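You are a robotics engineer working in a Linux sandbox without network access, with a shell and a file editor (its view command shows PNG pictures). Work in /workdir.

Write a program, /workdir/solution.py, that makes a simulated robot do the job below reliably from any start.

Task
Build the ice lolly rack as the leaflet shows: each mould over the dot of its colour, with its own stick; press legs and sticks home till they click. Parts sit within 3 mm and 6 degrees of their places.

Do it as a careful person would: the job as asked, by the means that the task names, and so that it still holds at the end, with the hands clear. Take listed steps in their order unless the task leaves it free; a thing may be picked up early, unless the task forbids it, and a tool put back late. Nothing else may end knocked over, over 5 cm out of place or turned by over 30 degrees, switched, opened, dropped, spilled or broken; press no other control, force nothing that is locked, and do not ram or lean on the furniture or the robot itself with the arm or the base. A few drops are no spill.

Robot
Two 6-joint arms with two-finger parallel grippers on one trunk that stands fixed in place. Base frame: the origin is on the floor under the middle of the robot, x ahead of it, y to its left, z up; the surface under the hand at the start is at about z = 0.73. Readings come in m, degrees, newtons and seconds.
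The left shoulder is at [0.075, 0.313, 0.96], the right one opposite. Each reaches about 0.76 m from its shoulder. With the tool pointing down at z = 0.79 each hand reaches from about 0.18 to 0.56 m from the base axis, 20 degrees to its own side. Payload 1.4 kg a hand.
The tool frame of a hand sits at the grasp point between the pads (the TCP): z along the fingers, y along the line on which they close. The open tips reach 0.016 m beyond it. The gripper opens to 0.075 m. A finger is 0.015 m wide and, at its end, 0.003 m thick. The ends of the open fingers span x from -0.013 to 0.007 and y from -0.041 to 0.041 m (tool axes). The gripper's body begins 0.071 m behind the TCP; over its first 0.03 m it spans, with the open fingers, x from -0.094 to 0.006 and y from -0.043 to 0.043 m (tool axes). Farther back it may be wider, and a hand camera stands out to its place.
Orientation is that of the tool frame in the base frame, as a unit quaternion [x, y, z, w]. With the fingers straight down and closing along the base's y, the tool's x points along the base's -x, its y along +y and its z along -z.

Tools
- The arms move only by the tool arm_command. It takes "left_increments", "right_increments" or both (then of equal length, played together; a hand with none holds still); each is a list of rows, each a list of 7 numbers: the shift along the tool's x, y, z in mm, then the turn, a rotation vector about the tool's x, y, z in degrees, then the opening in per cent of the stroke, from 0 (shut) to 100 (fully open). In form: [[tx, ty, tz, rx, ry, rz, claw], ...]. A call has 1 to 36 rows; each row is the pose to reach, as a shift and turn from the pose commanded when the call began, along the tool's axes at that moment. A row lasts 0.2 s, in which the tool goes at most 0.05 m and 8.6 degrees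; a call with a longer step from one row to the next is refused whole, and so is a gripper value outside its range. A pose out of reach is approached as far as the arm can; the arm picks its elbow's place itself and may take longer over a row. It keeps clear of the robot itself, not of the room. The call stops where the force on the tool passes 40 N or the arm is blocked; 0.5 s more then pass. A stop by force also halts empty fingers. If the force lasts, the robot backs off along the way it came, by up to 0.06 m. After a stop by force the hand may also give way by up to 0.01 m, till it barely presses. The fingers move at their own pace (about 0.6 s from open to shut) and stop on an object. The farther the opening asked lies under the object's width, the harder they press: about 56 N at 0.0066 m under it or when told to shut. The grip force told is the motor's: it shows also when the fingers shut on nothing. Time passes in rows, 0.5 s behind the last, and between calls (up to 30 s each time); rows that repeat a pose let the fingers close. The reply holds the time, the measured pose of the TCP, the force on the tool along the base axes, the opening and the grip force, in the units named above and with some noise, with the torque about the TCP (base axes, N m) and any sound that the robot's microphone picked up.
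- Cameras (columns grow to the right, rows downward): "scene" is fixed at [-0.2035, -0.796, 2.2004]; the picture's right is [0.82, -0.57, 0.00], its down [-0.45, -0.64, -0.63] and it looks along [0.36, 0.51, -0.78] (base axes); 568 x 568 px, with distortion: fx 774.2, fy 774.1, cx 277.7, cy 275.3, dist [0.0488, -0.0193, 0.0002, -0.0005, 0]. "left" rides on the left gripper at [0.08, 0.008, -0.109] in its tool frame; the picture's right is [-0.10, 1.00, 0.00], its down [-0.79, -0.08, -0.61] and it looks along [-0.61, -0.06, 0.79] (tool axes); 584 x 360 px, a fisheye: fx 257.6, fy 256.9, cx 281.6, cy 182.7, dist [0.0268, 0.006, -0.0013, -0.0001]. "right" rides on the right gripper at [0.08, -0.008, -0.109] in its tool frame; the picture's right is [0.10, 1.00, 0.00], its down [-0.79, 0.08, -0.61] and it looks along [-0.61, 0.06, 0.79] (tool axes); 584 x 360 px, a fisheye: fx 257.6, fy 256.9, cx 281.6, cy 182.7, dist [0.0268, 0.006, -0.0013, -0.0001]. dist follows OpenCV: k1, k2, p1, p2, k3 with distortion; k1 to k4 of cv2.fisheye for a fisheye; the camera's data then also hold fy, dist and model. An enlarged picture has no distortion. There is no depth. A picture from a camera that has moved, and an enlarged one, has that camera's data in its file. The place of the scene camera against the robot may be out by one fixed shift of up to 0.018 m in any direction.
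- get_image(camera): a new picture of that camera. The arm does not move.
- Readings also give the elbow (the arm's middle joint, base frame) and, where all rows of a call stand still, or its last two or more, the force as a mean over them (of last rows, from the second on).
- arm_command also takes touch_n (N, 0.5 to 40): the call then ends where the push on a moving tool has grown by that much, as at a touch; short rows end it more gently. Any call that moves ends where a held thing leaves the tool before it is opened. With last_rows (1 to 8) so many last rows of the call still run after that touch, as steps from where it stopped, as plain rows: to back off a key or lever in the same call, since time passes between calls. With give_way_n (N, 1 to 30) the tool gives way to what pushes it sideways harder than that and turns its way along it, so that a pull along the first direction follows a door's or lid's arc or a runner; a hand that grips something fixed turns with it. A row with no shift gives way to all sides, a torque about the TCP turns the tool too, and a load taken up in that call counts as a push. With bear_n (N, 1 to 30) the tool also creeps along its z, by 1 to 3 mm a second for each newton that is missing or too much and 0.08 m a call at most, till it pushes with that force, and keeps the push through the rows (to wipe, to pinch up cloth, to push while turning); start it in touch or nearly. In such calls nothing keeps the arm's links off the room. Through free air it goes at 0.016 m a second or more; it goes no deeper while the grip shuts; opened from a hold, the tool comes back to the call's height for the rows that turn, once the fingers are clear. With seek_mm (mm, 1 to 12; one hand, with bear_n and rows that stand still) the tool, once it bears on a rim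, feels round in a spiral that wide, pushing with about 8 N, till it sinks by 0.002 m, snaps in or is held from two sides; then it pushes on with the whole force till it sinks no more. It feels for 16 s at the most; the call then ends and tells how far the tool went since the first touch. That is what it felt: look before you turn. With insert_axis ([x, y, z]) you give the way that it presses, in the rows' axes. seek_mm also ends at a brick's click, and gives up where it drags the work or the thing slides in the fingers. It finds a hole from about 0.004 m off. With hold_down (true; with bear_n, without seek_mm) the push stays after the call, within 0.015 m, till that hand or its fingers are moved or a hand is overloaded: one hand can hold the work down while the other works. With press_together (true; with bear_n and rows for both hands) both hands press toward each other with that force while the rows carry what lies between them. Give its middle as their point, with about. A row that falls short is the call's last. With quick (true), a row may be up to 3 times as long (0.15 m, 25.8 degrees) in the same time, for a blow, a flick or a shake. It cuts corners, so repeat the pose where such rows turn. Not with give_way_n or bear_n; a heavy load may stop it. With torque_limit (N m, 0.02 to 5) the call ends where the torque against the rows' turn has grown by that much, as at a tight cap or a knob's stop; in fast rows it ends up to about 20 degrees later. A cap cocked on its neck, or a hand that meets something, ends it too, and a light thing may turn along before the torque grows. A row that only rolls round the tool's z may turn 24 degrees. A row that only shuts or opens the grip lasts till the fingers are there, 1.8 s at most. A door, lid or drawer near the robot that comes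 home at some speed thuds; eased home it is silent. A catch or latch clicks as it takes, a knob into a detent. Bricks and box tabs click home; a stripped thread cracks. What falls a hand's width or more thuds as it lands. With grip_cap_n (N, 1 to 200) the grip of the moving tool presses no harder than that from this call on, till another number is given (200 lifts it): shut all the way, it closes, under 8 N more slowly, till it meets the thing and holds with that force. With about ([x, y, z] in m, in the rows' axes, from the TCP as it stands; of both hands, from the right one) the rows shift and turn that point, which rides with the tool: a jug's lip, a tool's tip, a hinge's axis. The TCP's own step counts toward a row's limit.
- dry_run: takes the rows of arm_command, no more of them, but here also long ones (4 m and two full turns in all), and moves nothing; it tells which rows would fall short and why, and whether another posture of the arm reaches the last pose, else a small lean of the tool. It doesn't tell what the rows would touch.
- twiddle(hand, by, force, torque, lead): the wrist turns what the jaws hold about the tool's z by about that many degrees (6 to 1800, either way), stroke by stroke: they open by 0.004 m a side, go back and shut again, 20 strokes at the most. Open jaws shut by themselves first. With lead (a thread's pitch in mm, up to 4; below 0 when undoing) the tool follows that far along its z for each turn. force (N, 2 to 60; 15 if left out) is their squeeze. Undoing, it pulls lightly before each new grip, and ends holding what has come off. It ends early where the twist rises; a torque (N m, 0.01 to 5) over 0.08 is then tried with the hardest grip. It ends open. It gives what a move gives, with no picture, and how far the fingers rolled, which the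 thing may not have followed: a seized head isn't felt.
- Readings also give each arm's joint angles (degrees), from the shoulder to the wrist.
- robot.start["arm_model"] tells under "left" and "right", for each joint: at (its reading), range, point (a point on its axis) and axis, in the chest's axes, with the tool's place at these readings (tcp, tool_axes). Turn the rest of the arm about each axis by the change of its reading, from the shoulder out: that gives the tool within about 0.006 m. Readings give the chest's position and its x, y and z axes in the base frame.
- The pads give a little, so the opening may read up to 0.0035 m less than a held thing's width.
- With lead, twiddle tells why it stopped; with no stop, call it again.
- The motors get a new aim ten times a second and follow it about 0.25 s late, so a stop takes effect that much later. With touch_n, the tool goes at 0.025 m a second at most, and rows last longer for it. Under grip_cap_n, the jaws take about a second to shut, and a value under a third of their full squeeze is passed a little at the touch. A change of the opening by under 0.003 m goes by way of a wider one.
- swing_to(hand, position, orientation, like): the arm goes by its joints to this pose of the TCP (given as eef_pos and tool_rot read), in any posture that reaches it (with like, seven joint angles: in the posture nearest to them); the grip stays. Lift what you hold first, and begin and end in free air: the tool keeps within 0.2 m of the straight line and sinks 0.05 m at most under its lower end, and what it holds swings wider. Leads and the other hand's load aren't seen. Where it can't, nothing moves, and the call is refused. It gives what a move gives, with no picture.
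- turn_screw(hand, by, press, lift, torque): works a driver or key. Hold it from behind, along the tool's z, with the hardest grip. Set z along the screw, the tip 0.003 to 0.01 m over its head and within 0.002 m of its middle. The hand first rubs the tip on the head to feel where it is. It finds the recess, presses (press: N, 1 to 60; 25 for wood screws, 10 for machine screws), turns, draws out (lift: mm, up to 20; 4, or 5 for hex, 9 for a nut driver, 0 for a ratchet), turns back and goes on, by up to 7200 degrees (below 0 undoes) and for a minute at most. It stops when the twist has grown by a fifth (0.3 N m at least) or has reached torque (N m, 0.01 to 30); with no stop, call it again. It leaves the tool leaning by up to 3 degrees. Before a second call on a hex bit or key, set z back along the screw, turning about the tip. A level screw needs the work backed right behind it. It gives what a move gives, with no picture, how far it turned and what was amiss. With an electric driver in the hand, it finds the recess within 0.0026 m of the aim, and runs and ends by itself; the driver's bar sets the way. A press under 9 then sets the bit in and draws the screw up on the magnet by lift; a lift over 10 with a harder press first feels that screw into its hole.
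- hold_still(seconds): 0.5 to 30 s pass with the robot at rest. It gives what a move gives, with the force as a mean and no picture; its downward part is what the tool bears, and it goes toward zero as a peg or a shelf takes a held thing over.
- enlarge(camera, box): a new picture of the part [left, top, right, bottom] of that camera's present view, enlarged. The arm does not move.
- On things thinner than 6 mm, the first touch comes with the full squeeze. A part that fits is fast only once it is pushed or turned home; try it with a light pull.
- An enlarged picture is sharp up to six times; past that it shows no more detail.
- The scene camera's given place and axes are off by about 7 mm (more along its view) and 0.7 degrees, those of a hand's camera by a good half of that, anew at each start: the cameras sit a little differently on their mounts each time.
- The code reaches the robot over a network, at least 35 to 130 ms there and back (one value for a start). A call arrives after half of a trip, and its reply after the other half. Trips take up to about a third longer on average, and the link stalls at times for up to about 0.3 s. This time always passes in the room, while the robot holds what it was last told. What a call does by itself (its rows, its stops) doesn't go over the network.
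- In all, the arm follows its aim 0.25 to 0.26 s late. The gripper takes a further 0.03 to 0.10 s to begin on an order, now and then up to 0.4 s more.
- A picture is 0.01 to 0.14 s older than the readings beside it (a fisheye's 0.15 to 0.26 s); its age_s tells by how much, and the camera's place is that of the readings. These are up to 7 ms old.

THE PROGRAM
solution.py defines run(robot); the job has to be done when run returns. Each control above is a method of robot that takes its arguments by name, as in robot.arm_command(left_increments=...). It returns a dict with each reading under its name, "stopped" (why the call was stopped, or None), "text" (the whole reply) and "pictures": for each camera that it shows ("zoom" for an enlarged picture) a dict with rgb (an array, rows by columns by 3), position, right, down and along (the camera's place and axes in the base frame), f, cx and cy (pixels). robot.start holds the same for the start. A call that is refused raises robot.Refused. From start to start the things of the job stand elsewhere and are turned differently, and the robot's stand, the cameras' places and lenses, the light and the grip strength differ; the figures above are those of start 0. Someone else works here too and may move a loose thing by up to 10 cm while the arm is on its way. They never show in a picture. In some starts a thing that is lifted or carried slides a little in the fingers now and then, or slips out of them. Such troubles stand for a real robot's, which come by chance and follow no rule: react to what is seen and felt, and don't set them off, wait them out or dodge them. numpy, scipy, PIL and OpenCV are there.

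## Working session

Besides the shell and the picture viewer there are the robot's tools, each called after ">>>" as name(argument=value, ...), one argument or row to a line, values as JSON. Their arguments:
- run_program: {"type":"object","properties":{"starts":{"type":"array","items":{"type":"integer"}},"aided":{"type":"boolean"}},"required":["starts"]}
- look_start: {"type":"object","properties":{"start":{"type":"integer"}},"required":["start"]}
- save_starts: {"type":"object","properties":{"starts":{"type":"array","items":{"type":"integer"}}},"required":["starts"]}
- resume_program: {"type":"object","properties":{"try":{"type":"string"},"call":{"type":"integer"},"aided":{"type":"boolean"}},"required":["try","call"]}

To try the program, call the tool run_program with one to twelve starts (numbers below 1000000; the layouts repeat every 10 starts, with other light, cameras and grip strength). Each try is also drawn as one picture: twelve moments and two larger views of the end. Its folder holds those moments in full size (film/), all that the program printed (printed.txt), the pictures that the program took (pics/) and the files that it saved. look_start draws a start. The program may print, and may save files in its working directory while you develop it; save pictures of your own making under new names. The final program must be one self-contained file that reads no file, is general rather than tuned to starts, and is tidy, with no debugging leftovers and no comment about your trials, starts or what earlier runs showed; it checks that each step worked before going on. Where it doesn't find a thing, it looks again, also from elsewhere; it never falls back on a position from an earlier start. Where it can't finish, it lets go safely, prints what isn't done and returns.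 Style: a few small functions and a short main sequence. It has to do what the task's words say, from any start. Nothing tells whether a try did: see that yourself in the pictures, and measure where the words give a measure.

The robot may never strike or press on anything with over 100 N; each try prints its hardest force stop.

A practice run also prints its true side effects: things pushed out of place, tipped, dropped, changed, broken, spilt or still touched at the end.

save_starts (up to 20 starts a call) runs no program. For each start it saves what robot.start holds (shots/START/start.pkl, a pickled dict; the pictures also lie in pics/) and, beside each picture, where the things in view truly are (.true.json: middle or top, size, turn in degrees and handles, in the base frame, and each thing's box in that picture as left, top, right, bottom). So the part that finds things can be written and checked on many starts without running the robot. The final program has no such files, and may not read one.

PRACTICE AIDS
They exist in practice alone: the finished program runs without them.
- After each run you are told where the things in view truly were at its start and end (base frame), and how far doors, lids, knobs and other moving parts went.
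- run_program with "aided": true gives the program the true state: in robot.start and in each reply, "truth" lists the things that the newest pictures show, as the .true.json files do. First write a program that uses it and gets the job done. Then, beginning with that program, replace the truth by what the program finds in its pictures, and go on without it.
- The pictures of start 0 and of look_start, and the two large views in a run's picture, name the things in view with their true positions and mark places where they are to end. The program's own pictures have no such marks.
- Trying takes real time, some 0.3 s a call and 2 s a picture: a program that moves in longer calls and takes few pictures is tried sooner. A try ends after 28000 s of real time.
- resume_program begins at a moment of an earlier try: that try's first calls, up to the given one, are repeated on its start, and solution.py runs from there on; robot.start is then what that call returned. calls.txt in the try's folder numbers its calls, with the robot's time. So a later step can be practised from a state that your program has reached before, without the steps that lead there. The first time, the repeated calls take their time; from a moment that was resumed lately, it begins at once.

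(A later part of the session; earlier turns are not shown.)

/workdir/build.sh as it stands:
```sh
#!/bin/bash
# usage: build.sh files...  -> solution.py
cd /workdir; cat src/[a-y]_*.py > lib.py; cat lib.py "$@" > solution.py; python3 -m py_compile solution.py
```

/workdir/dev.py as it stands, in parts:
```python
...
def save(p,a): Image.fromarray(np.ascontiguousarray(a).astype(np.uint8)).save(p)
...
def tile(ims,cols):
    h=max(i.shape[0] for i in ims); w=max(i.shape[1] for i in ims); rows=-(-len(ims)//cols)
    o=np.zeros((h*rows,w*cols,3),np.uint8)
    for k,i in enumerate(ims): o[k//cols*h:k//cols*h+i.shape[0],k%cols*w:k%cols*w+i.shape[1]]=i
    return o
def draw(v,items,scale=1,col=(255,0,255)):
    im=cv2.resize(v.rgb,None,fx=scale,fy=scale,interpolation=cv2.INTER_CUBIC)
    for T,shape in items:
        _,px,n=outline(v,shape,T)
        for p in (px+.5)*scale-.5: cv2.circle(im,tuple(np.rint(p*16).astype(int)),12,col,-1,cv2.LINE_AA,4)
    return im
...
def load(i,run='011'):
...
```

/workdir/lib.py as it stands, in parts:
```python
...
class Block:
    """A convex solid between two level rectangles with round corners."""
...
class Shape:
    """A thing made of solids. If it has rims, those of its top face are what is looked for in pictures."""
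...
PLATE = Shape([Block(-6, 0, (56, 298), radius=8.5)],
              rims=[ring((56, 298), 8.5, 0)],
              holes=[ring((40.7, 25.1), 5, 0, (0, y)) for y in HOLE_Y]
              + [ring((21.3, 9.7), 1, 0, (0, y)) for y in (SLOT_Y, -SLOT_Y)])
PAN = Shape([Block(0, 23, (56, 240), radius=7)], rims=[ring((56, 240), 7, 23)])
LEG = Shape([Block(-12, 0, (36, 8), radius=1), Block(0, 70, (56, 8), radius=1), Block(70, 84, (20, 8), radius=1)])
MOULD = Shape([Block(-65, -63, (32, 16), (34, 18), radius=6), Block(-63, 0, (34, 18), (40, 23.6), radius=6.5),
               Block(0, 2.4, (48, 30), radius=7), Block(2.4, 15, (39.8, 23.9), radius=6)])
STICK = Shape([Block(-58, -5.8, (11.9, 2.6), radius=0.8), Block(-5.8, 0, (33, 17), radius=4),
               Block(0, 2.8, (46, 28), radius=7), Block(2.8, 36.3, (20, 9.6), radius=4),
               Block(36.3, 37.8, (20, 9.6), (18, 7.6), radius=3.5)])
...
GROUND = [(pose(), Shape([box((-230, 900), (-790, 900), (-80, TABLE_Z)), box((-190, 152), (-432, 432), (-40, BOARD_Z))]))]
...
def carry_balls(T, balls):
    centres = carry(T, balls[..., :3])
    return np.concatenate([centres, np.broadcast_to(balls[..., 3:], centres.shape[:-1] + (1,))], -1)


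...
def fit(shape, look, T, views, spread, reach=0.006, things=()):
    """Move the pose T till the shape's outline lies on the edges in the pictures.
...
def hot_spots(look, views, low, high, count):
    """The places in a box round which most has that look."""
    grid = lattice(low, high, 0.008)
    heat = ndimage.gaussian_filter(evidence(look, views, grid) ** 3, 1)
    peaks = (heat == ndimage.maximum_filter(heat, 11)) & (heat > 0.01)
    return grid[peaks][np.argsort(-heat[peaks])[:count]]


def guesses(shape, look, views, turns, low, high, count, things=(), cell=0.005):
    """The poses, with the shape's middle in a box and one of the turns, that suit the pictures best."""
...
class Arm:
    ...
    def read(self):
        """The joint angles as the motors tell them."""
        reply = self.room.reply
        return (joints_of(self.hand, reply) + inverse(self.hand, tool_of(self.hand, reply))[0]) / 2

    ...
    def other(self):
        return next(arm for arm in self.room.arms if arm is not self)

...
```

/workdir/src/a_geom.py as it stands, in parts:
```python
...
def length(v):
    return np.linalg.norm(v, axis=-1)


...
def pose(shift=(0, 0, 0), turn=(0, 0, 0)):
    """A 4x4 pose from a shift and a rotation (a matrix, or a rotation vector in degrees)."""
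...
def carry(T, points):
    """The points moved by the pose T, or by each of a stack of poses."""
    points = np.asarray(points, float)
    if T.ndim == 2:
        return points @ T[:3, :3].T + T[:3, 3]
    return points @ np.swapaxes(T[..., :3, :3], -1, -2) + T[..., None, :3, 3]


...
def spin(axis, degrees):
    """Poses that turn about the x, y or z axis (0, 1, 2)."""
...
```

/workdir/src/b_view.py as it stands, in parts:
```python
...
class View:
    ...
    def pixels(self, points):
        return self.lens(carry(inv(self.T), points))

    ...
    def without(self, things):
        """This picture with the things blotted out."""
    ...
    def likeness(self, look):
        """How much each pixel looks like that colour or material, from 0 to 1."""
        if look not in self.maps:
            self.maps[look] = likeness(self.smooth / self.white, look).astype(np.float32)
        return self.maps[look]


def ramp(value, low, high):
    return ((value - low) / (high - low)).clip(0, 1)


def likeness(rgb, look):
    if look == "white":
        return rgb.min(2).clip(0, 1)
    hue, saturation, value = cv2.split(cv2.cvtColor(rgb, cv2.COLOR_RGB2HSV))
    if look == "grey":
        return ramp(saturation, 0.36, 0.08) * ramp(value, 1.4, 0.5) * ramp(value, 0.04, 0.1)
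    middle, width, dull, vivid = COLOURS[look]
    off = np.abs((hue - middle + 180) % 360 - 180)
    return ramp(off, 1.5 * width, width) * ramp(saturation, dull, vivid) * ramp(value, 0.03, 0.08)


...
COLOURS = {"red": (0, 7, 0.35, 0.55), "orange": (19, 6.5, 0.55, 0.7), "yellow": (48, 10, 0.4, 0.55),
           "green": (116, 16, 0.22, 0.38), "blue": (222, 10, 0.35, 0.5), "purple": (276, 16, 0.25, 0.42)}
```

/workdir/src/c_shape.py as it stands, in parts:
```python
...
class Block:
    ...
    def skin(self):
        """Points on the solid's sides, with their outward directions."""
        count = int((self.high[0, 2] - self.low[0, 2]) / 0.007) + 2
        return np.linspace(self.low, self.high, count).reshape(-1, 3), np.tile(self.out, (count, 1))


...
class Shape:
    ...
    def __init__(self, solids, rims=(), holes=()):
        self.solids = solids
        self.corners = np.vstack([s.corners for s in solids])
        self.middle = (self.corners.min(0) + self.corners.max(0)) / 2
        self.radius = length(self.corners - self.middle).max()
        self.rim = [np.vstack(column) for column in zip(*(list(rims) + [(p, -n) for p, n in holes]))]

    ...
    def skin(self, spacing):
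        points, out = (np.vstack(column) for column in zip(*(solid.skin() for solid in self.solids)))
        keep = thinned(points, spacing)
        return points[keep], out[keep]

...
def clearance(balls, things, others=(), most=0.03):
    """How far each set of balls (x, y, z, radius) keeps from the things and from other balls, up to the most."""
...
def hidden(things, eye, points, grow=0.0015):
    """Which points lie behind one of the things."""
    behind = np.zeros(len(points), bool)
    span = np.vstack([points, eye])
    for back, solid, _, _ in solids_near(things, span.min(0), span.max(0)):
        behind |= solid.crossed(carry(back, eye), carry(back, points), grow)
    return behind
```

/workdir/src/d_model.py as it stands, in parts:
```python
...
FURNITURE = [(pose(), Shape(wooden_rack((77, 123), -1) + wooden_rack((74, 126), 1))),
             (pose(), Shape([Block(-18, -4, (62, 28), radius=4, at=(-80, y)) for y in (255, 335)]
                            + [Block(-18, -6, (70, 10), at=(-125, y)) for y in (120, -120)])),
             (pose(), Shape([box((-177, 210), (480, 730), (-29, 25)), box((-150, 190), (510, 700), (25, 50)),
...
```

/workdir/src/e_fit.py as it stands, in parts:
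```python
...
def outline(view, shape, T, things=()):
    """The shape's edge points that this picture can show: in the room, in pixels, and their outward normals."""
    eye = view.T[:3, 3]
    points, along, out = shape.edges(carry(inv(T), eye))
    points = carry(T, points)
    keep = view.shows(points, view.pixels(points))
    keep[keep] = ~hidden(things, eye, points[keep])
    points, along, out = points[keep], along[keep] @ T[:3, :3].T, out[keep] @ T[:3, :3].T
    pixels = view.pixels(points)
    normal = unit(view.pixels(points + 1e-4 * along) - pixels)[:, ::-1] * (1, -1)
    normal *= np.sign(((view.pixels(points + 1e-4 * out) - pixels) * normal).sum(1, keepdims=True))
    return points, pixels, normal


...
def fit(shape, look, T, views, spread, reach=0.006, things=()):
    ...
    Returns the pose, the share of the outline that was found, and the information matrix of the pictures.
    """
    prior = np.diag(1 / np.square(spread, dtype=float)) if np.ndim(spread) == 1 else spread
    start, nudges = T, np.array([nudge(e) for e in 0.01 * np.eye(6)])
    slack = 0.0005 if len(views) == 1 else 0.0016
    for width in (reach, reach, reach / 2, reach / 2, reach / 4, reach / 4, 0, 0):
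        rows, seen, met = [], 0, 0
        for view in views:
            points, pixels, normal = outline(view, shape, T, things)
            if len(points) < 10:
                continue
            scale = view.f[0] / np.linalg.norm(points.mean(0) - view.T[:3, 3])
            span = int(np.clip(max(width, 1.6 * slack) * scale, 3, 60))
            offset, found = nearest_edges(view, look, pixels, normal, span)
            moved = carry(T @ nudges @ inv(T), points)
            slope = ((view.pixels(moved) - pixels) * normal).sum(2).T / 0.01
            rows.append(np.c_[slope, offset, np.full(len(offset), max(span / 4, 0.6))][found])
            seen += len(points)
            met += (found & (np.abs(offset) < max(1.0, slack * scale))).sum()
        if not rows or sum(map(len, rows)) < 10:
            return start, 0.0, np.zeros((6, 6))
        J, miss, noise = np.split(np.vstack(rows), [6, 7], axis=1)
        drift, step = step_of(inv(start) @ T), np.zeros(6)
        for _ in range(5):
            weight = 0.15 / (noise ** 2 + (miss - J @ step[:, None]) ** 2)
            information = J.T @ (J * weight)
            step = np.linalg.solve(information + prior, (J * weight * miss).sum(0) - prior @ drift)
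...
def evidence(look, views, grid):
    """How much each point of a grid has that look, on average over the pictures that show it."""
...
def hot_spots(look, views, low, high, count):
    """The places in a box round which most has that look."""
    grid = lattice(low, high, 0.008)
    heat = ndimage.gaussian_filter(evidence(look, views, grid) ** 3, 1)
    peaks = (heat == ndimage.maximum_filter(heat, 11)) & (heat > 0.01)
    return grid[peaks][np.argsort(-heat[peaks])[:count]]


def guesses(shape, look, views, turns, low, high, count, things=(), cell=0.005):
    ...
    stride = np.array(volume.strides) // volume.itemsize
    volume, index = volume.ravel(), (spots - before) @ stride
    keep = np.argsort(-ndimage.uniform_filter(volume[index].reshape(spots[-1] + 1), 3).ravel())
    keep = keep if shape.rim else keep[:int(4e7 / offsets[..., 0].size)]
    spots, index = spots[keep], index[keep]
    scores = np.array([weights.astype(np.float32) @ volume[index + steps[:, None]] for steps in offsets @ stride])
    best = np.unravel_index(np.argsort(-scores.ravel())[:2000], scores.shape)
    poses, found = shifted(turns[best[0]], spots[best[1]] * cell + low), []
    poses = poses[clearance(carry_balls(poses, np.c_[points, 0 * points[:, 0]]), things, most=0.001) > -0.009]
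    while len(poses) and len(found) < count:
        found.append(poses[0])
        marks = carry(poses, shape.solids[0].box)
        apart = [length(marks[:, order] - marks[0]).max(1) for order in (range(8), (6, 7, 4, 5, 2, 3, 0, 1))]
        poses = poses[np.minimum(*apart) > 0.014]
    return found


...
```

View /workdir/v/a.png

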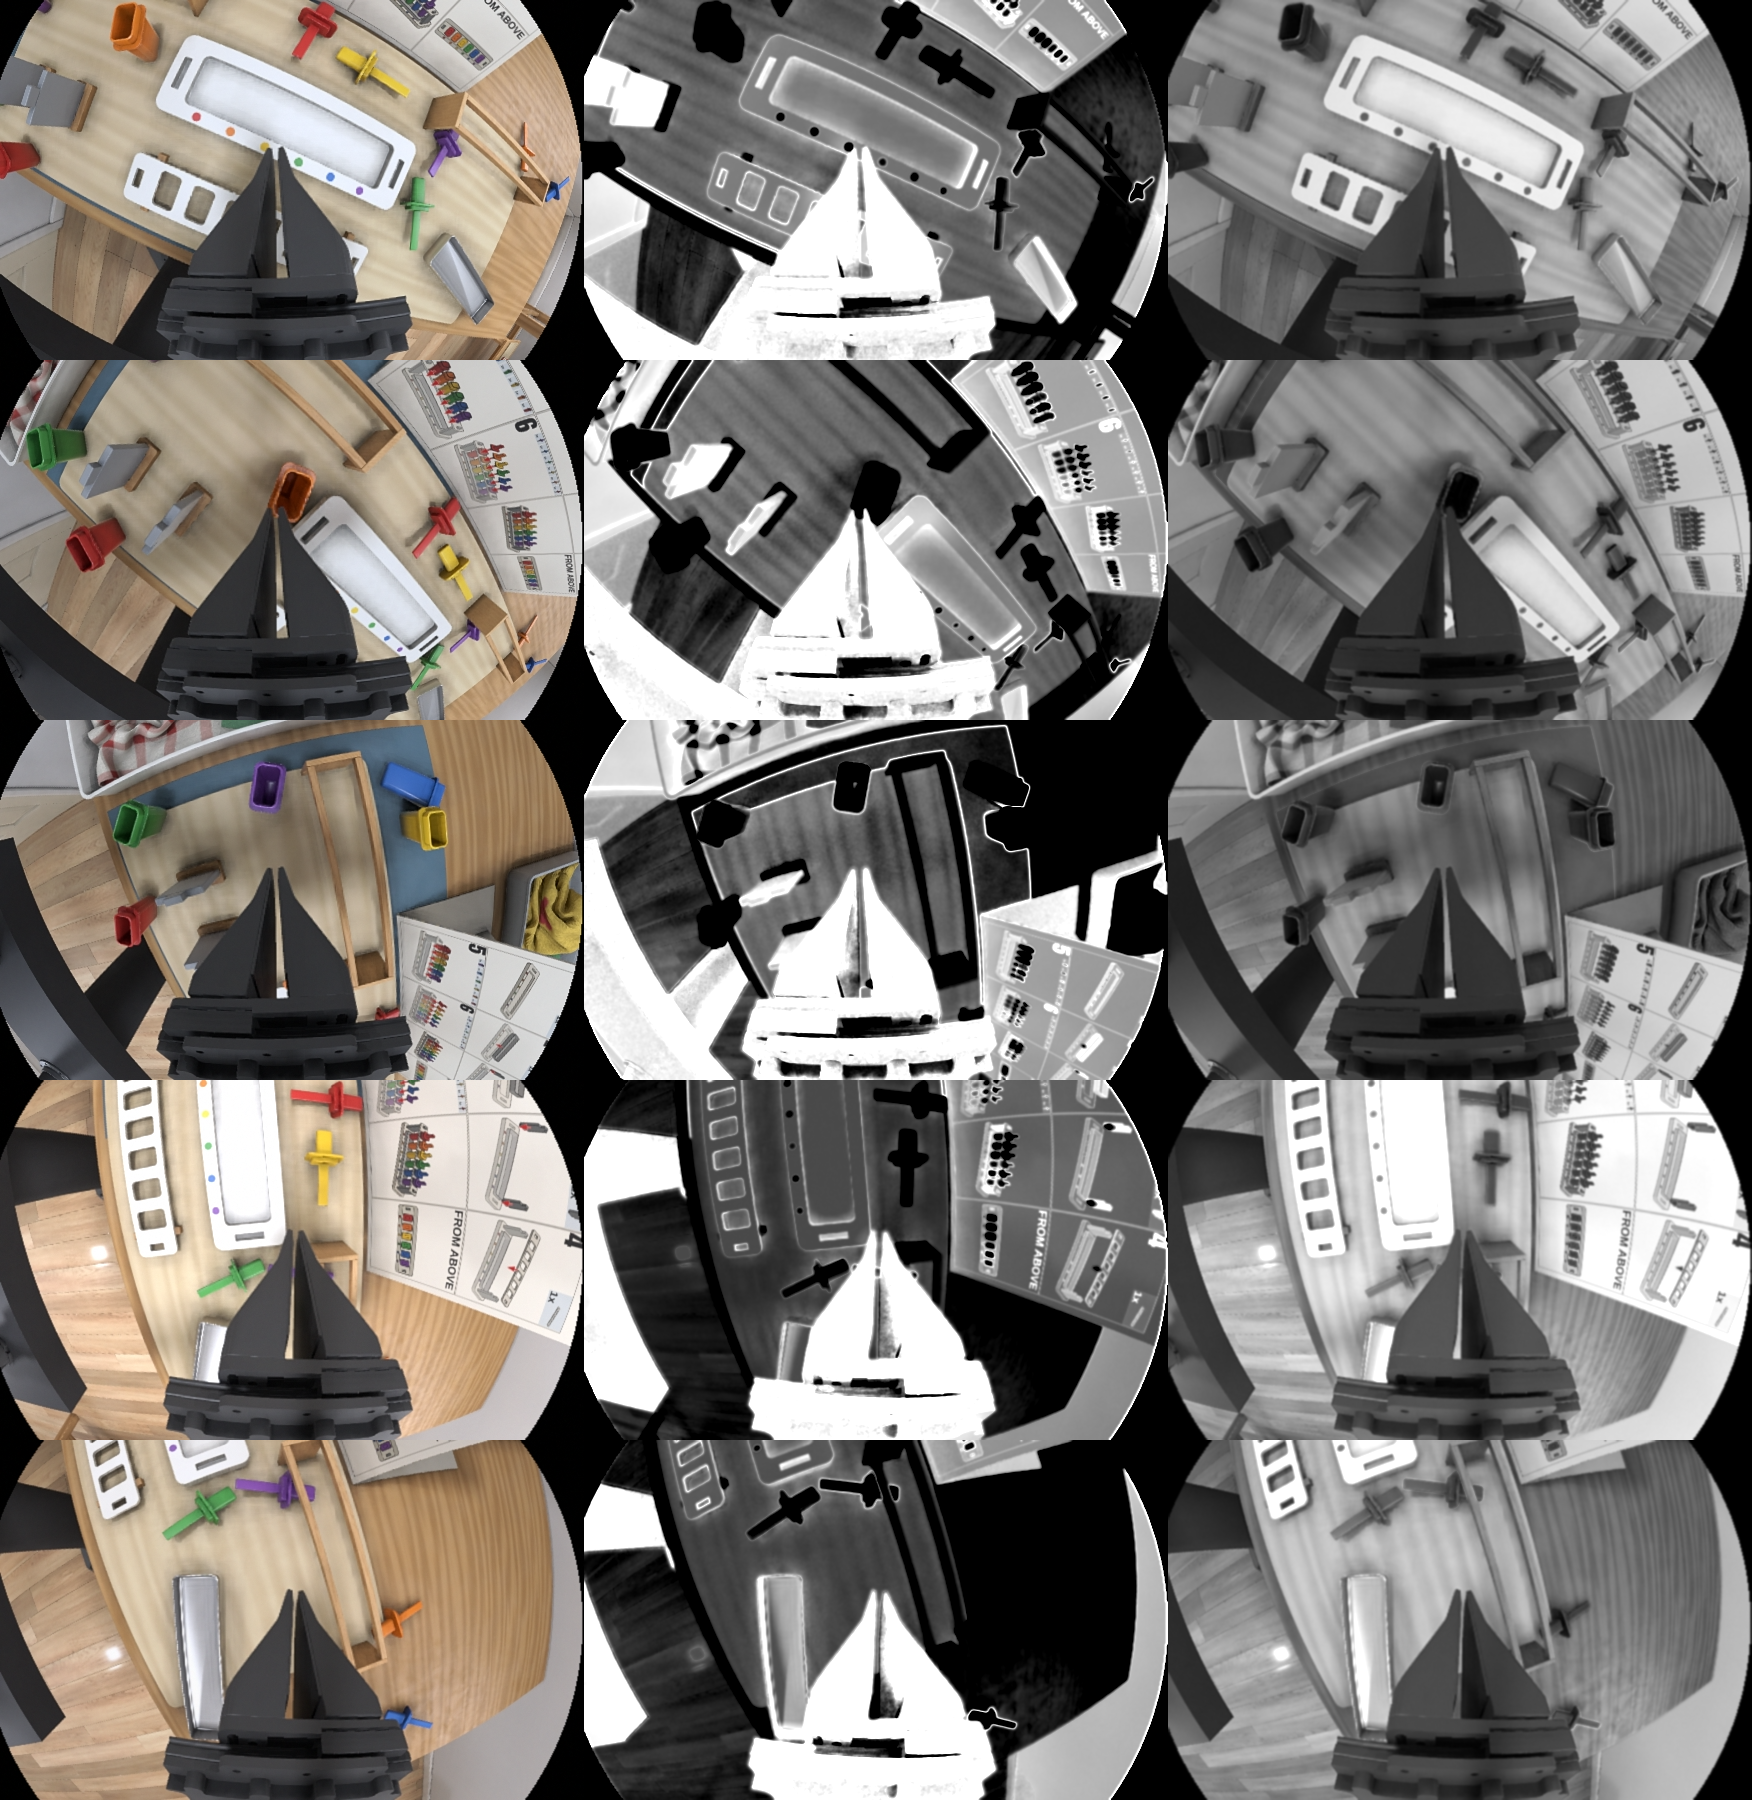

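```bash
cd /workdir && cat > src/h_find.py <<'E'


# ---------------------------------------------------------------- finding the parts

def attitudes(tilts, rolls, step):
    return np.array([spin(2, yaw) @ spin(0, tilt) @ spin(2, roll) for tilt in tilts
                     for roll in (rolls if tilt % 180 else [0]) for yaw in range(0, 360 if tilt % 180 else 180, step)])


LYING_FLAT = attitudes([0], [0], 3)
ANY_WAY_UP = attitudes((0, 18, 65, 85, 104, 122, 180), (0, 45, 90, 135), 15)
TABLE_LOW, TABLE_HIGH = np.array([-0.21, -0.74, -0.022]), np.array([0.32, 0.475, 0.04])


def showing(views, point, within=0.6):
    """The pictures that have a point in them, nearest first."""
    views = [view for view in views if (np.abs(view.pixels(point) / view.size - 0.5) < 0.55).all()
             and length(point - view.T[:3, 3]) < within]
    return sorted(views, key=lambda view: length(point - view.T[:3, 3]))


def recognise(room, part, views, low=TABLE_LOW, high=TABLE_HIGH):
    """The pose at which the pictures show a part inside a box, and the share of its outline that they show."""
    shape, things = part.shape, room.things(part)
    alike = [(other.pose, other.shape) for other in room.parts if other is not part and other.pose is not None
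             and (other.look == part.look or not {other.look, part.look} & set(COLOURS))]
    blotted = [view.without(alike + ([] if part.look in COLOURS else room.fixed[-3:])) for view in views]
    if shape.rim:
        starts = guesses(shape, part.look, blotted, LYING_FLAT, (*low[:2], -0.017), (*high[:2], -0.003), 6, things, 0.007)
    else:
        starts = [T for spot in hot_spots(part.look, blotted, low, high, 3) for T in
                  guesses(shape, part.look, showing(blotted, spot), ANY_WAY_UP, spot - 0.025, spot + 0.025, 4, things)]
    best = (None, 0.0)
    for T in starts:
        near = showing(views, carry(T, shape.middle))[:7]
        best = max(best, fit(shape, part.look, T, near, [10, 10, 10, 15, 15, 15], 0.008, things)[:2], key=lambda f: f[1])
        if best[1] > 0.88:
            break
    return best
E
./build.sh exp/none.py
cat > t3.py <<'E'
from dev import *
import time
class P: pass
for i in map(int,sys.argv[1:]):
    room=load(i); t0=time.time(); out=[]
    for name,shape,look in [(n,s,c) for n,s in (('mould',MOULD),('stick',STICK)) for c in COLOURS]+[('plate',PLATE,'white'),('pan',PAN,'grey'),('leg',LEG,'grey'),('leg',LEG,'grey')]:
        p=P(); p.pose=None; p.shape=shape; p.look=look; room.parts.append(p)
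        T,s=recognise(room,p,room.views)
        if T is None: out.append(f'!!{look}-{name} none'); continue
        p.pose=T; c=carry(T,shape.middle)
        t=min([t for t in room.truth if name in t['name']],key=lambda t:length(t['at']-c))
        e=(c-t['at'])*1e3; dt=np.degrees(np.arccos(T[2,2]))-t['tilt']
        bad=length(e)>4 or abs(dt)>5
        out.append(f"{'!!' if bad else ''}{look[:2]}-{name[:2]} {s:.2f} "+(f"{np.round(e).astype(int)} {dt:.0f} tilt{t['tilt']}" if bad else f"{length(e):.0f}"))
    print(i,'%.0fs'%(time.time()-t0),' | '.join(out),flush=True)
    pickle.dump([(p.pose) for p in room.parts],open(f'v/found{i}.pkl','wb'))
E
export OMP_NUM_THREADS=1 OPENBLAS_NUM_THREADS=1; (python3 t3.py 0 1 2 3 4 > v/o1 2>&1 & python3 t3.py 5 6 7 8 9 > v/o2 2>&1; wait); cat v/o1 v/o2
```

```text
0 20s re-mo 0.80 3 | or-mo 0.82 2 | ye-mo 0.87 1 | !!gr-mo 0.62 [ 2  2 -1] 6 tilt0 | bl-mo 0.71 2 | pu-mo 0.58 2 | re-st 0.88 2 | or-st 0.76 2 | ye-st 0.79 3 | !!gr-st 0.37 [13 14  0] 20 tilt83 | bl-st 0.75 2 | pu-st 0.91 3 | wh-pl 0.84 1 | gr-pa 0.88 3 | gr-le 0.87 2 | gr-le 0.82 1
1 21s re-mo 0.74 4 | !!or-mo 0.66 [ 0  0 -1] 6 tilt0 | ye-mo 0.80 4 | !!gr-mo 0.86 [-4  4 -3] 2 tilt0 | !!bl-mo 0.67 [-1  5  4] -2 tilt85 | !!pu-mo 0.71 [-1  4 -3] 2 tilt0 | re-st 0.78 2 | or-st 0.71 3 | ye-st 0.80 2 | gr-st 0.63 1 | bl-st 0.69 2 | pu-st 0.73 1 | wh-pl 0.78 1 | gr-pa 0.80 2 | !!gr-le 0.87 [-3  3 -2] 1 tilt0 | !!gr-le 0.72 [-3  2 -2] 1 tilt0
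2 22s re-mo 0.65 2 | or-mo 0.85 2 | ye-mo 0.77 2 | gr-mo 0.67 2 | bl-mo 0.65 3 | pu-mo 0.72 3 | re-st 0.91 1 | or-st 0.65 1 | ye-st 0.72 2 | gr-st 0.72 2 | bl-st 0.68 1 | pu-st 0.81 2 | wh-pl 0.80 2 | gr-pa 0.80 2 | gr-le 0.80 2 | gr-le 0.80 2
3 24s re-mo 0.87 3 | !!or-mo 0.54 [ 2 19 21] -78 tilt85 | ye-mo 0.81 0 | gr-mo 0.77 2 | !!bl-mo 0.59 [ 3 -2 -2] 6 tilt0 | !!pu-mo 0.56 [-7  0  1] 15 tilt0 | re-st 0.86 1 | or-st 0.58 1 | ye-st 0.87 1 | gr-st 0.74 2 | bl-st 0.76 2 | !!pu-st 0.65 [ 0  1 -4] 1 tilt104 | wh-pl 0.80 2 | gr-pa 0.79 3 | gr-le 0.90 2 | gr-le 0.82 2
4 22s re-mo 0.92 3 | or-mo 0.80 1 | ye-mo 0.76 3 | gr-mo 0.79 1 | bl-mo 0.66 1 | !!pu-mo 0.84 [ 3 -2 -3] 4 tilt0 | re-st 0.71 2 | or-st 0.79 3 | ye-st 0.79 2 | !!gr-st 0.75 [ 1 -1 -7] -0 tilt104 | bl-st 0.74 1 | !!pu-st 0.54 [ 1 -3 -3] 2 tilt104 | wh-pl 0.93 1 | gr-pa 0.73 2 | gr-le 0.82 3 | gr-le 0.80 2
5 23s re-mo 0.54 1 | !!or-mo 0.32 [ 14 -10  47] 142 tilt0 | ye-mo 0.72 2 | gr-mo 0.76 2 | bl-mo 0.72 1 | !!pu-mo 0.52 [ 0  3 -4] 7 tilt0 | re-st 0.74 1 | or-st 0.72 1 | ye-st 0.68 4 | gr-st 0.52 2 | bl-st 0.81 1 | pu-st 0.84 1 | wh-pl 0.88 1 | !!gr-pa 0.78 [-1 -2 -5] 2 tilt0 | gr-le 0.90 2 | gr-le 0.75 2
6 20s re-mo 0.92 3 | or-mo 0.75 1 | ye-mo 0.70 2 | gr-mo 0.74 1 | !!bl-mo 0.74 [3 0 2] 12 tilt85 | pu-mo 0.72 4 | re-st 0.88 0 | or-st 0.68 1 | ye-st 0.75 1 | gr-st 0.79 2 | bl-st 0.77 1 | pu-st 0.77 1 | wh-pl 0.89 2 | gr-pa 0.74 2 | gr-le 0.88 1 | gr-le 0.80 1
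7 24s re-mo 0.73 1 | or-mo 0.72 3 | ye-mo 0.88 2 | gr-mo 0.70 1 | bl-mo 0.73 1 | !!pu-mo 0.60 [ 2  2 -1] 6 tilt0 | re-st 0.83 2 | !!or-st 0.17 [186 559  38] 32 tilt104 | ye-st 0.85 2 | gr-st 0.63 1 | bl-st 0.80 2 | pu-st 0.85 1 | wh-pl 0.87 1 | !!gr-pa 0.70 [-2  2 -4] 3 tilt0 | gr-le 0.88 1 | gr-le 0.87 1
8 21s re-mo 0.61 4 | !!or-mo 0.97 [ 2  4 -2] 1 tilt85 | ye-mo 0.73 2 | gr-mo 0.86 3 | bl-mo 0.68 3 | !!pu-mo 0.84 [ 3  2 -4] 4 tilt1 | re-st 0.66 1 | or-st 0.75 2 | ye-st 0.74 3 | gr-st 0.78 1 | bl-st 0.70 4 | pu-st 0.69 2 | wh-pl 0.93 2 | gr-pa 0.83 3 | gr-le 0.90 2 | gr-le 0.88 2
9 25s re-mo 0.69 1 | or-mo 0.64 2 | ye-mo 0.76 1 | gr-mo 0.68 2 | bl-mo 0.65 2 | pu-mo 0.65 2 | re-st 0.62 1 | or-st 0.58 4 | ye-st 0.72 0 | gr-st 0.65 2 | bl-st 0.77 1 | pu-st 0.69 2 | wh-pl 0.86 2 | gr-pa 0.71 1 | !!gr-le 0.27 [-131 -575   -9] 91 tilt0 | !!gr-le 0.23 [-118 -370   17] 85 tilt0
```

```bash
cd /workdir && cat > t15.py <<'E'
from dev import *
ORDER=[(n,s,c) for n,s in (('mould',MOULD),('stick',STICK)) for c in COLOURS]+[('plate',PLATE,'white'),('pan',PAN,'grey'),('leg',LEG,'grey'),('leg',LEG,'grey')]
ims=[]
for a in sys.argv[1:]:
    i,k,*at=a.split(','); i=int(i); k=int(k); room=load(i); F=pickle.load(open(f'v/found{i}.pkl','rb')); n,s,c=ORDER[k]
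    p=np.array(at,float)/1e3 if at else carry(F[k],s.middle)
    for v in showing(room.views,p)[:4]:
        px=np.rint(v.pixels(p)).astype(int); r=50
        im=draw(v,[(F[k],s)],2); lk=cv2.resize(np.repeat((v.likeness(c)*255)[...,None],3,2),None,fx=2,fy=2); lk[cv2.resize(v.depth,None,fx=2,fy=2)<.3,0]=120
        for x in (im,lk):
            x=np.pad(x,((200,200),(200,200),(0,0))); ims.append(x[200+2*(px[1]-r):200+2*(px[1]+r),200+2*(px[0]-r):200+2*(px[0]+r)])
save('v/a.png',tile(ims,8))
E
python3 t15.py 0,9 3,1 5,1 7,7,114,-384,-7 9,14,-80,255,32 3,5 2,3
```

```text
(no output)
```

View /workdir/v/a.png

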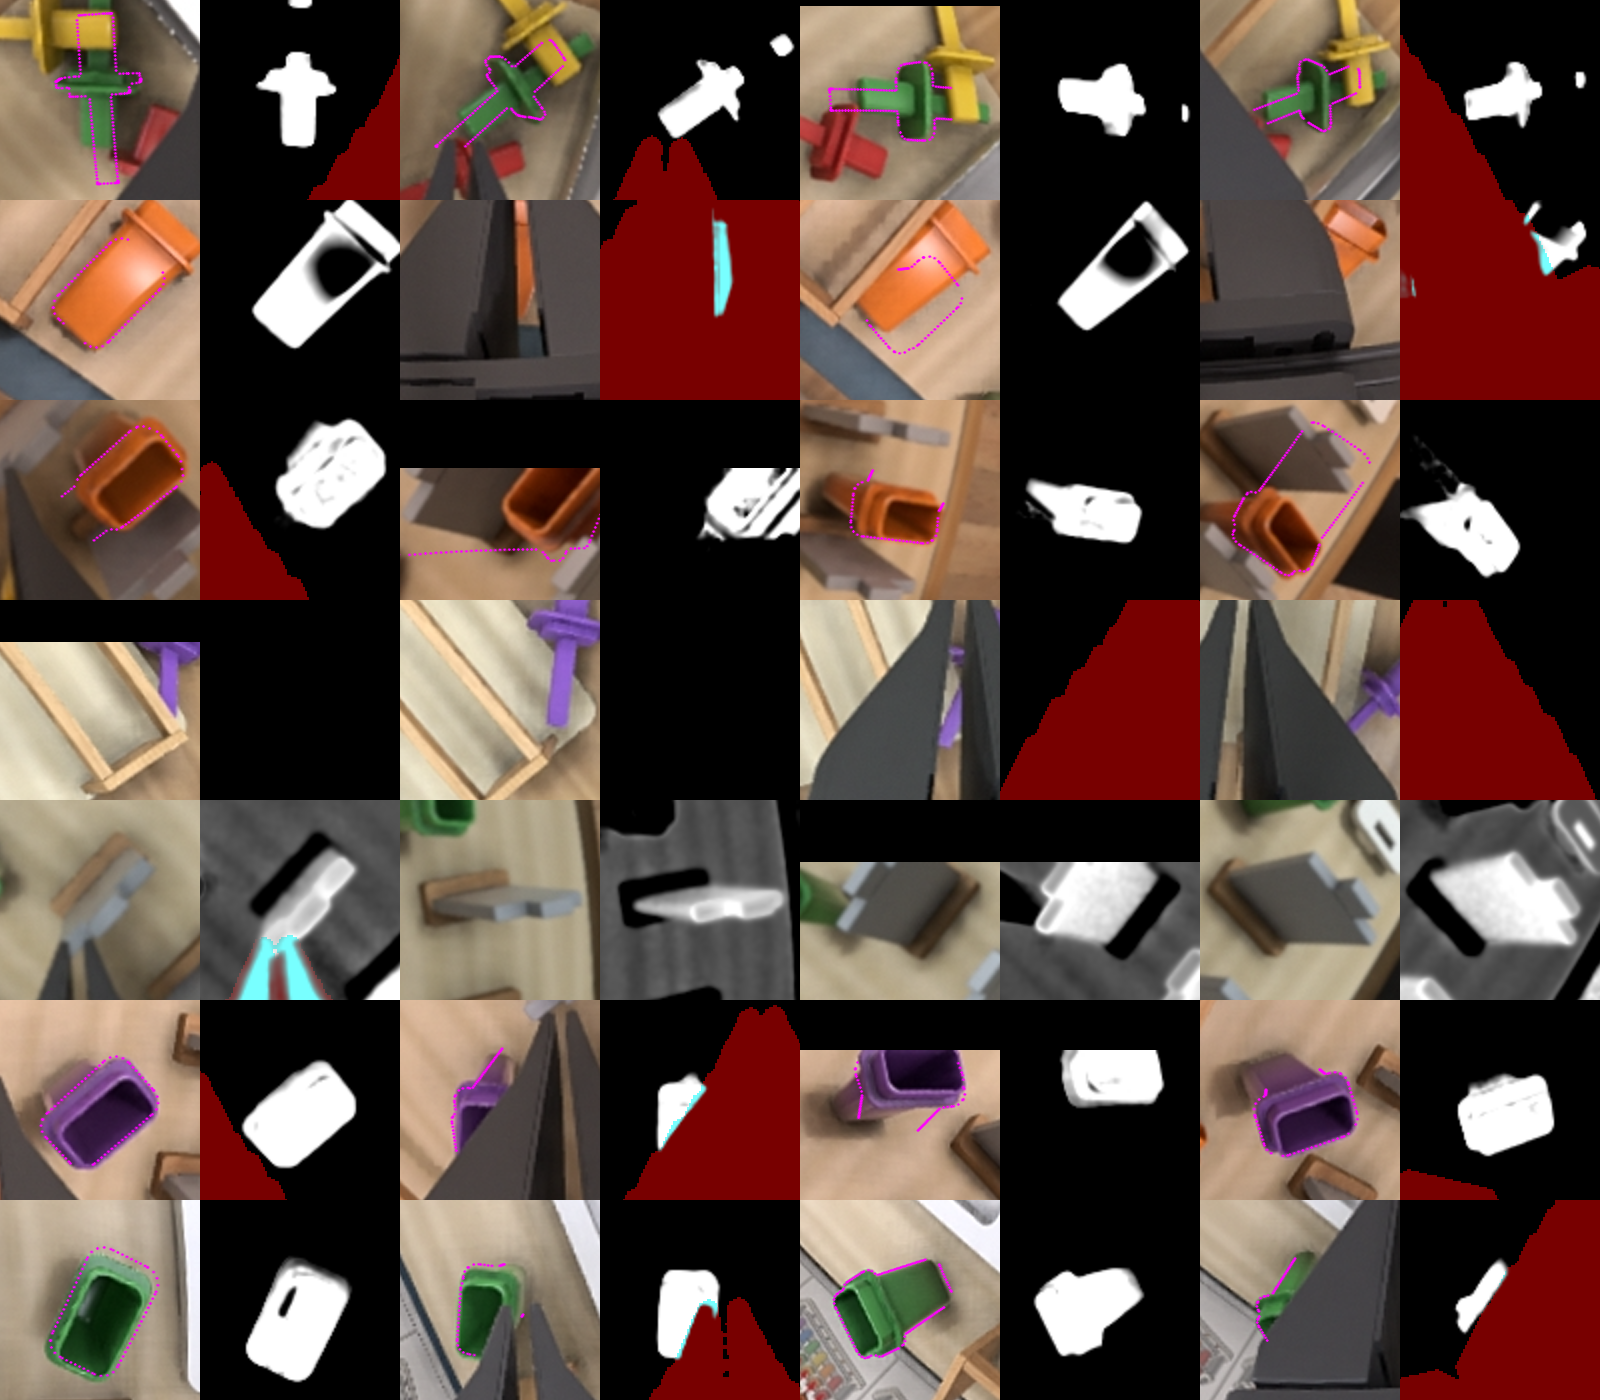

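```bash
cd /workdir && python3 - <<'E'
s=open('src/e_fit.py').read()
s=s.replace('''    heat = ndimage.gaussian_filter(evidence(look, views, grid) ** 3, 1)
    peaks = (heat == ndimage.maximum_filter(heat, 11)) & (heat > 0.01)
''','''    volume = evidence(look, views, grid) ** 3
    heat = ndimage.gaussian_filter(volume, 1) - ndimage.gaussian_filter(volume, (4, 4, 1))
    peaks = (heat == ndimage.maximum_filter(heat, 9)) & (heat > 0.003)
''')
s=s.replace('''    poses = poses[clearance(carry_balls(poses, np.c_[points, 0 * points[:, 0]]), things, most=0.001) > -0.009]
''','''    if things:
        hover = clearance(carry_balls(poses, shape.balls), things, most=0.01)
        poses = poses[(hover > -0.011) & (hover < 0.008)]
''')
s=s.replace('''    keep[keep] = ~hidden(things, eye, points[keep])
''','''    covered = hidden(things, eye, points[keep])
    keep[keep] = ~covered
''').replace("    return points, pixels, normal\n","    return points, pixels, normal, covered.sum()\n")
s=s.replace('''"""The shape's edge points that this picture can show: in the room, in pixels, and their outward normals."""''','''"""The shape's edge points in this picture (in the room, in pixels, their normals) and how many more are covered."""''')
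s=s.replace('''            points, pixels, normal = outline(view, shape, T, things)
''','''            points, pixels, normal, covered = outline(view, shape, T, things)
            seen += len(points) + 0.2 * covered
''').replace("            seen += len(points)\n            met","            met")
open('src/e_fit.py','w').write(s)
s=open('src/c_shape.py').read()
s=s.replace('''        self.rim = [np''','''        self.balls = np.insert(self.skin(0.007)[0], 3, 0, axis=1)
        self.rim = [np''')
open('src/c_shape.py','w').write(s)
s=open('src/b_view.py').read()
s=s.replace('''    return ramp(off, 1.5 * width, width) * ramp(saturation, dull, vivid) * ramp(value, 0.03, 0.08)
''','''    like = ramp(off, 1.5 * width, width) * ramp(saturation, dull, vivid)
    if look in ("green", "purple"):
        tinge = (rgb[..., ::2].mean(2) - rgb[..., 1]) / (value + 0.02) * (1 if look == "purple" else -1)
        like = np.maximum(like, 0.7 * ramp(tinge, 0.05, 0.16) * ramp(off, 70, 55) * ramp(saturation, 0.6, 0.45))
    return like * ramp(value, 0.03, 0.08)
''')
open('src/b_view.py','w').write(s)
s=open('src/h_find.py').read()
i=s.index("    shape, things = part.shape")
s=s[:i]+'''    shape, things, best = part.shape, room.things(part), (None, 0.0)
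    blotted = [view.without(things[len(GROUND):]) for view in views]
    for spot in [None] if shape.rim else hot_spots(part.look, blotted, low, high, 6):
        if shape.rim:
            starts = guesses(shape, part.look, blotted, LYING_FLAT, (*low[:2], -0.017), (*high[:2], -0.003), 6, things, 0.007)
        else:
            starts = guesses(shape, part.look, showing(blotted, spot), ANY_WAY_UP, spot - 0.03, spot + 0.03, 5, things)
        for T in starts:
            near = showing(views, carry(T, shape.middle))[:7]
            T, score, _ = fit(shape, part.look, T, near, [10, 10, 10, 12, 12, 12], 0.008, things)
            if score > best[1]:
                best = T, score
        if best[1] > 0.55:
            break
    return best
'''
open('src/h_find.py','w').write(s)
s=open('dev.py').read()
s=s.replace("_,px,n=outline","_,px,n,_=outline")
open('dev.py','w').write(s)
E
./build.sh exp/none.py
cat > t3.py <<'E'
from dev import *
import time
class P: pass
for i in map(int,sys.argv[1:]):
    room=load(i); t0=time.time(); out=[]
    for name,shape,look in [(n,s,c) for n,s in (('mould',MOULD),('stick',STICK)) for c in COLOURS]+[('plate',PLATE,'white'),('pan',PAN,'grey'),('leg',LEG,'grey'),('leg',LEG,'grey')]:
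        p=P(); p.pose=None; p.shape=shape; p.look=look; p.name=name; p.score=0; room.parts.append(p)
    for lim in (1,.65):
        for p in room.parts:
            if p.score<lim: 
                p.pose,p.score=recognise(room,p,room.views)
                if lim==1 and p.score<.45: p.pose=None
    for p in room.parts:
        T,s,name,look=p.pose,p.score,p.name,p.look
        if T is None: out.append(f'!!{look}-{name} none'); continue
        c=carry(T,p.shape.middle)
        t=min([t for t in room.truth if name in t['name']],key=lambda t:length(t['at']-c))
        e=(c-t['at'])*1e3; dt=np.degrees(np.arccos(T[2,2]))-t['tilt']
        bad=length(e)>6 or abs(dt)>7
        if bad or s<.6: out.append(f"{'!!' if bad else ''}{look[:2]}-{name[:2]} {s:.2f} {np.round(e).astype(int)} {dt:.0f} tilt{t['tilt']}")
    print(i,'%.0fs'%(time.time()-t0),' | '.join(out),flush=True)
    pickle.dump([(p.pose) for p in room.parts],open(f'v/found{i}.pkl','wb'))
E
export OMP_NUM_THREADS=1 OPENBLAS_NUM_THREADS=1; (python3 t3.py 0 1 2 3 4 > v/o1 2>&1 & python3 t3.py 5 6 7 8 9 > v/o2 2>&1; wait); cat v/o1 v/o2
```

```text
0 33s or-st 0.49 [ 2  1 -3] 3 tilt88 | !!gr-le 0.45 [ 265 -118  -23] 73 tilt0 | !!gr-le 0.37 [ 222 -985  -23] 131 tilt0
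1 32s !!gr-le 0.26 [-165 -212  -16] 19 tilt0 | !!gr-le 0.25 [ 0  0 16] 14 tilt0
2 28s !!gr-le 0.27 [243 -74 -11] 10 tilt0
3 37s !!or-mo 0.56 [ 5 15 26] 94 tilt85 | bl-mo 0.57 [ 3 -2 -2] 6 tilt0 | re-st 0.55 [-1 -2 -4] 0 tilt104 | or-st 0.54 [ 0 -1 -1] 0 tilt104 | !!gr-le 0.39 [ 0  1 15] 8 tilt0
4 33s !!or-mo 0.46 [-1  1  0] -12 tilt18 | !!gr-st 0.74 [ 1 -1 -7] -1 tilt104 | pu-st 0.52 [ 2 -3  0] -3 tilt104 | !!gr-le 0.33 [  9 121 -32] 88 tilt0
5 28s re-mo 0.53 [-1  1  0] 4 tilt0 | gr-st 0.55 [ 1  0 -4] 3 tilt104 | !!gr-le 0.58 [-123 -311   -7] 21 tilt0
6 32s !!bl-mo 0.70 [3 0 3] 13 tilt85 | re-st 0.58 [ 2 -3 -4] 1 tilt104 | !!gr-le 0.34 [238 -64 -10] 19 tilt0 | !!gr-le 0.25 [-1  2  5] 14 tilt0
7 28s !!or-st 0.26 [-2 -4 -5] 7 tilt104 | !!gr-le 0.29 [261 -81 -26] 65 tilt0
8 19s re-mo 0.59 [ 2  1 -3] 1 tilt0 | !!gr-le 0.74 [-1  1 -4] 179 tilt0
9 32s bl-mo 0.59 [ 0 -1 -2] 4 tilt0 | re-st 0.59 [0 1 1] 0 tilt104 | or-st 0.48 [2 3 2] 4 tilt84 | ye-st 0.39 [ 0 -2  5] -0 tilt104 | !!gr-le 0.19 [-11  10 -28] 68 tilt0 | !!gr-le 0.19 [ -9  10 -14] 77 tilt0
```

```bash
cd /workdir && python3 - <<'E'
s=open('src/d_model.py').read()
s=s.replace('''             (pose(), Shape([Block(-18, -4, (62, 28), radius=4, at=(-80, y)) for y in (255, 335)]
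''','''             (pose(), Shape([Block(-18, -4, (62, 9), at=(-80, y + side)) for y in (255, 335) for side in (9.5, -9.5)]
''')
open('src/d_model.py','w').write(s)
E
./build.sh exp/none.py; python3 t15.py 7,7 3,1,48,373,-5 4,1 9,7 9,8 0,7 4,9
```

```text
(no output)
```

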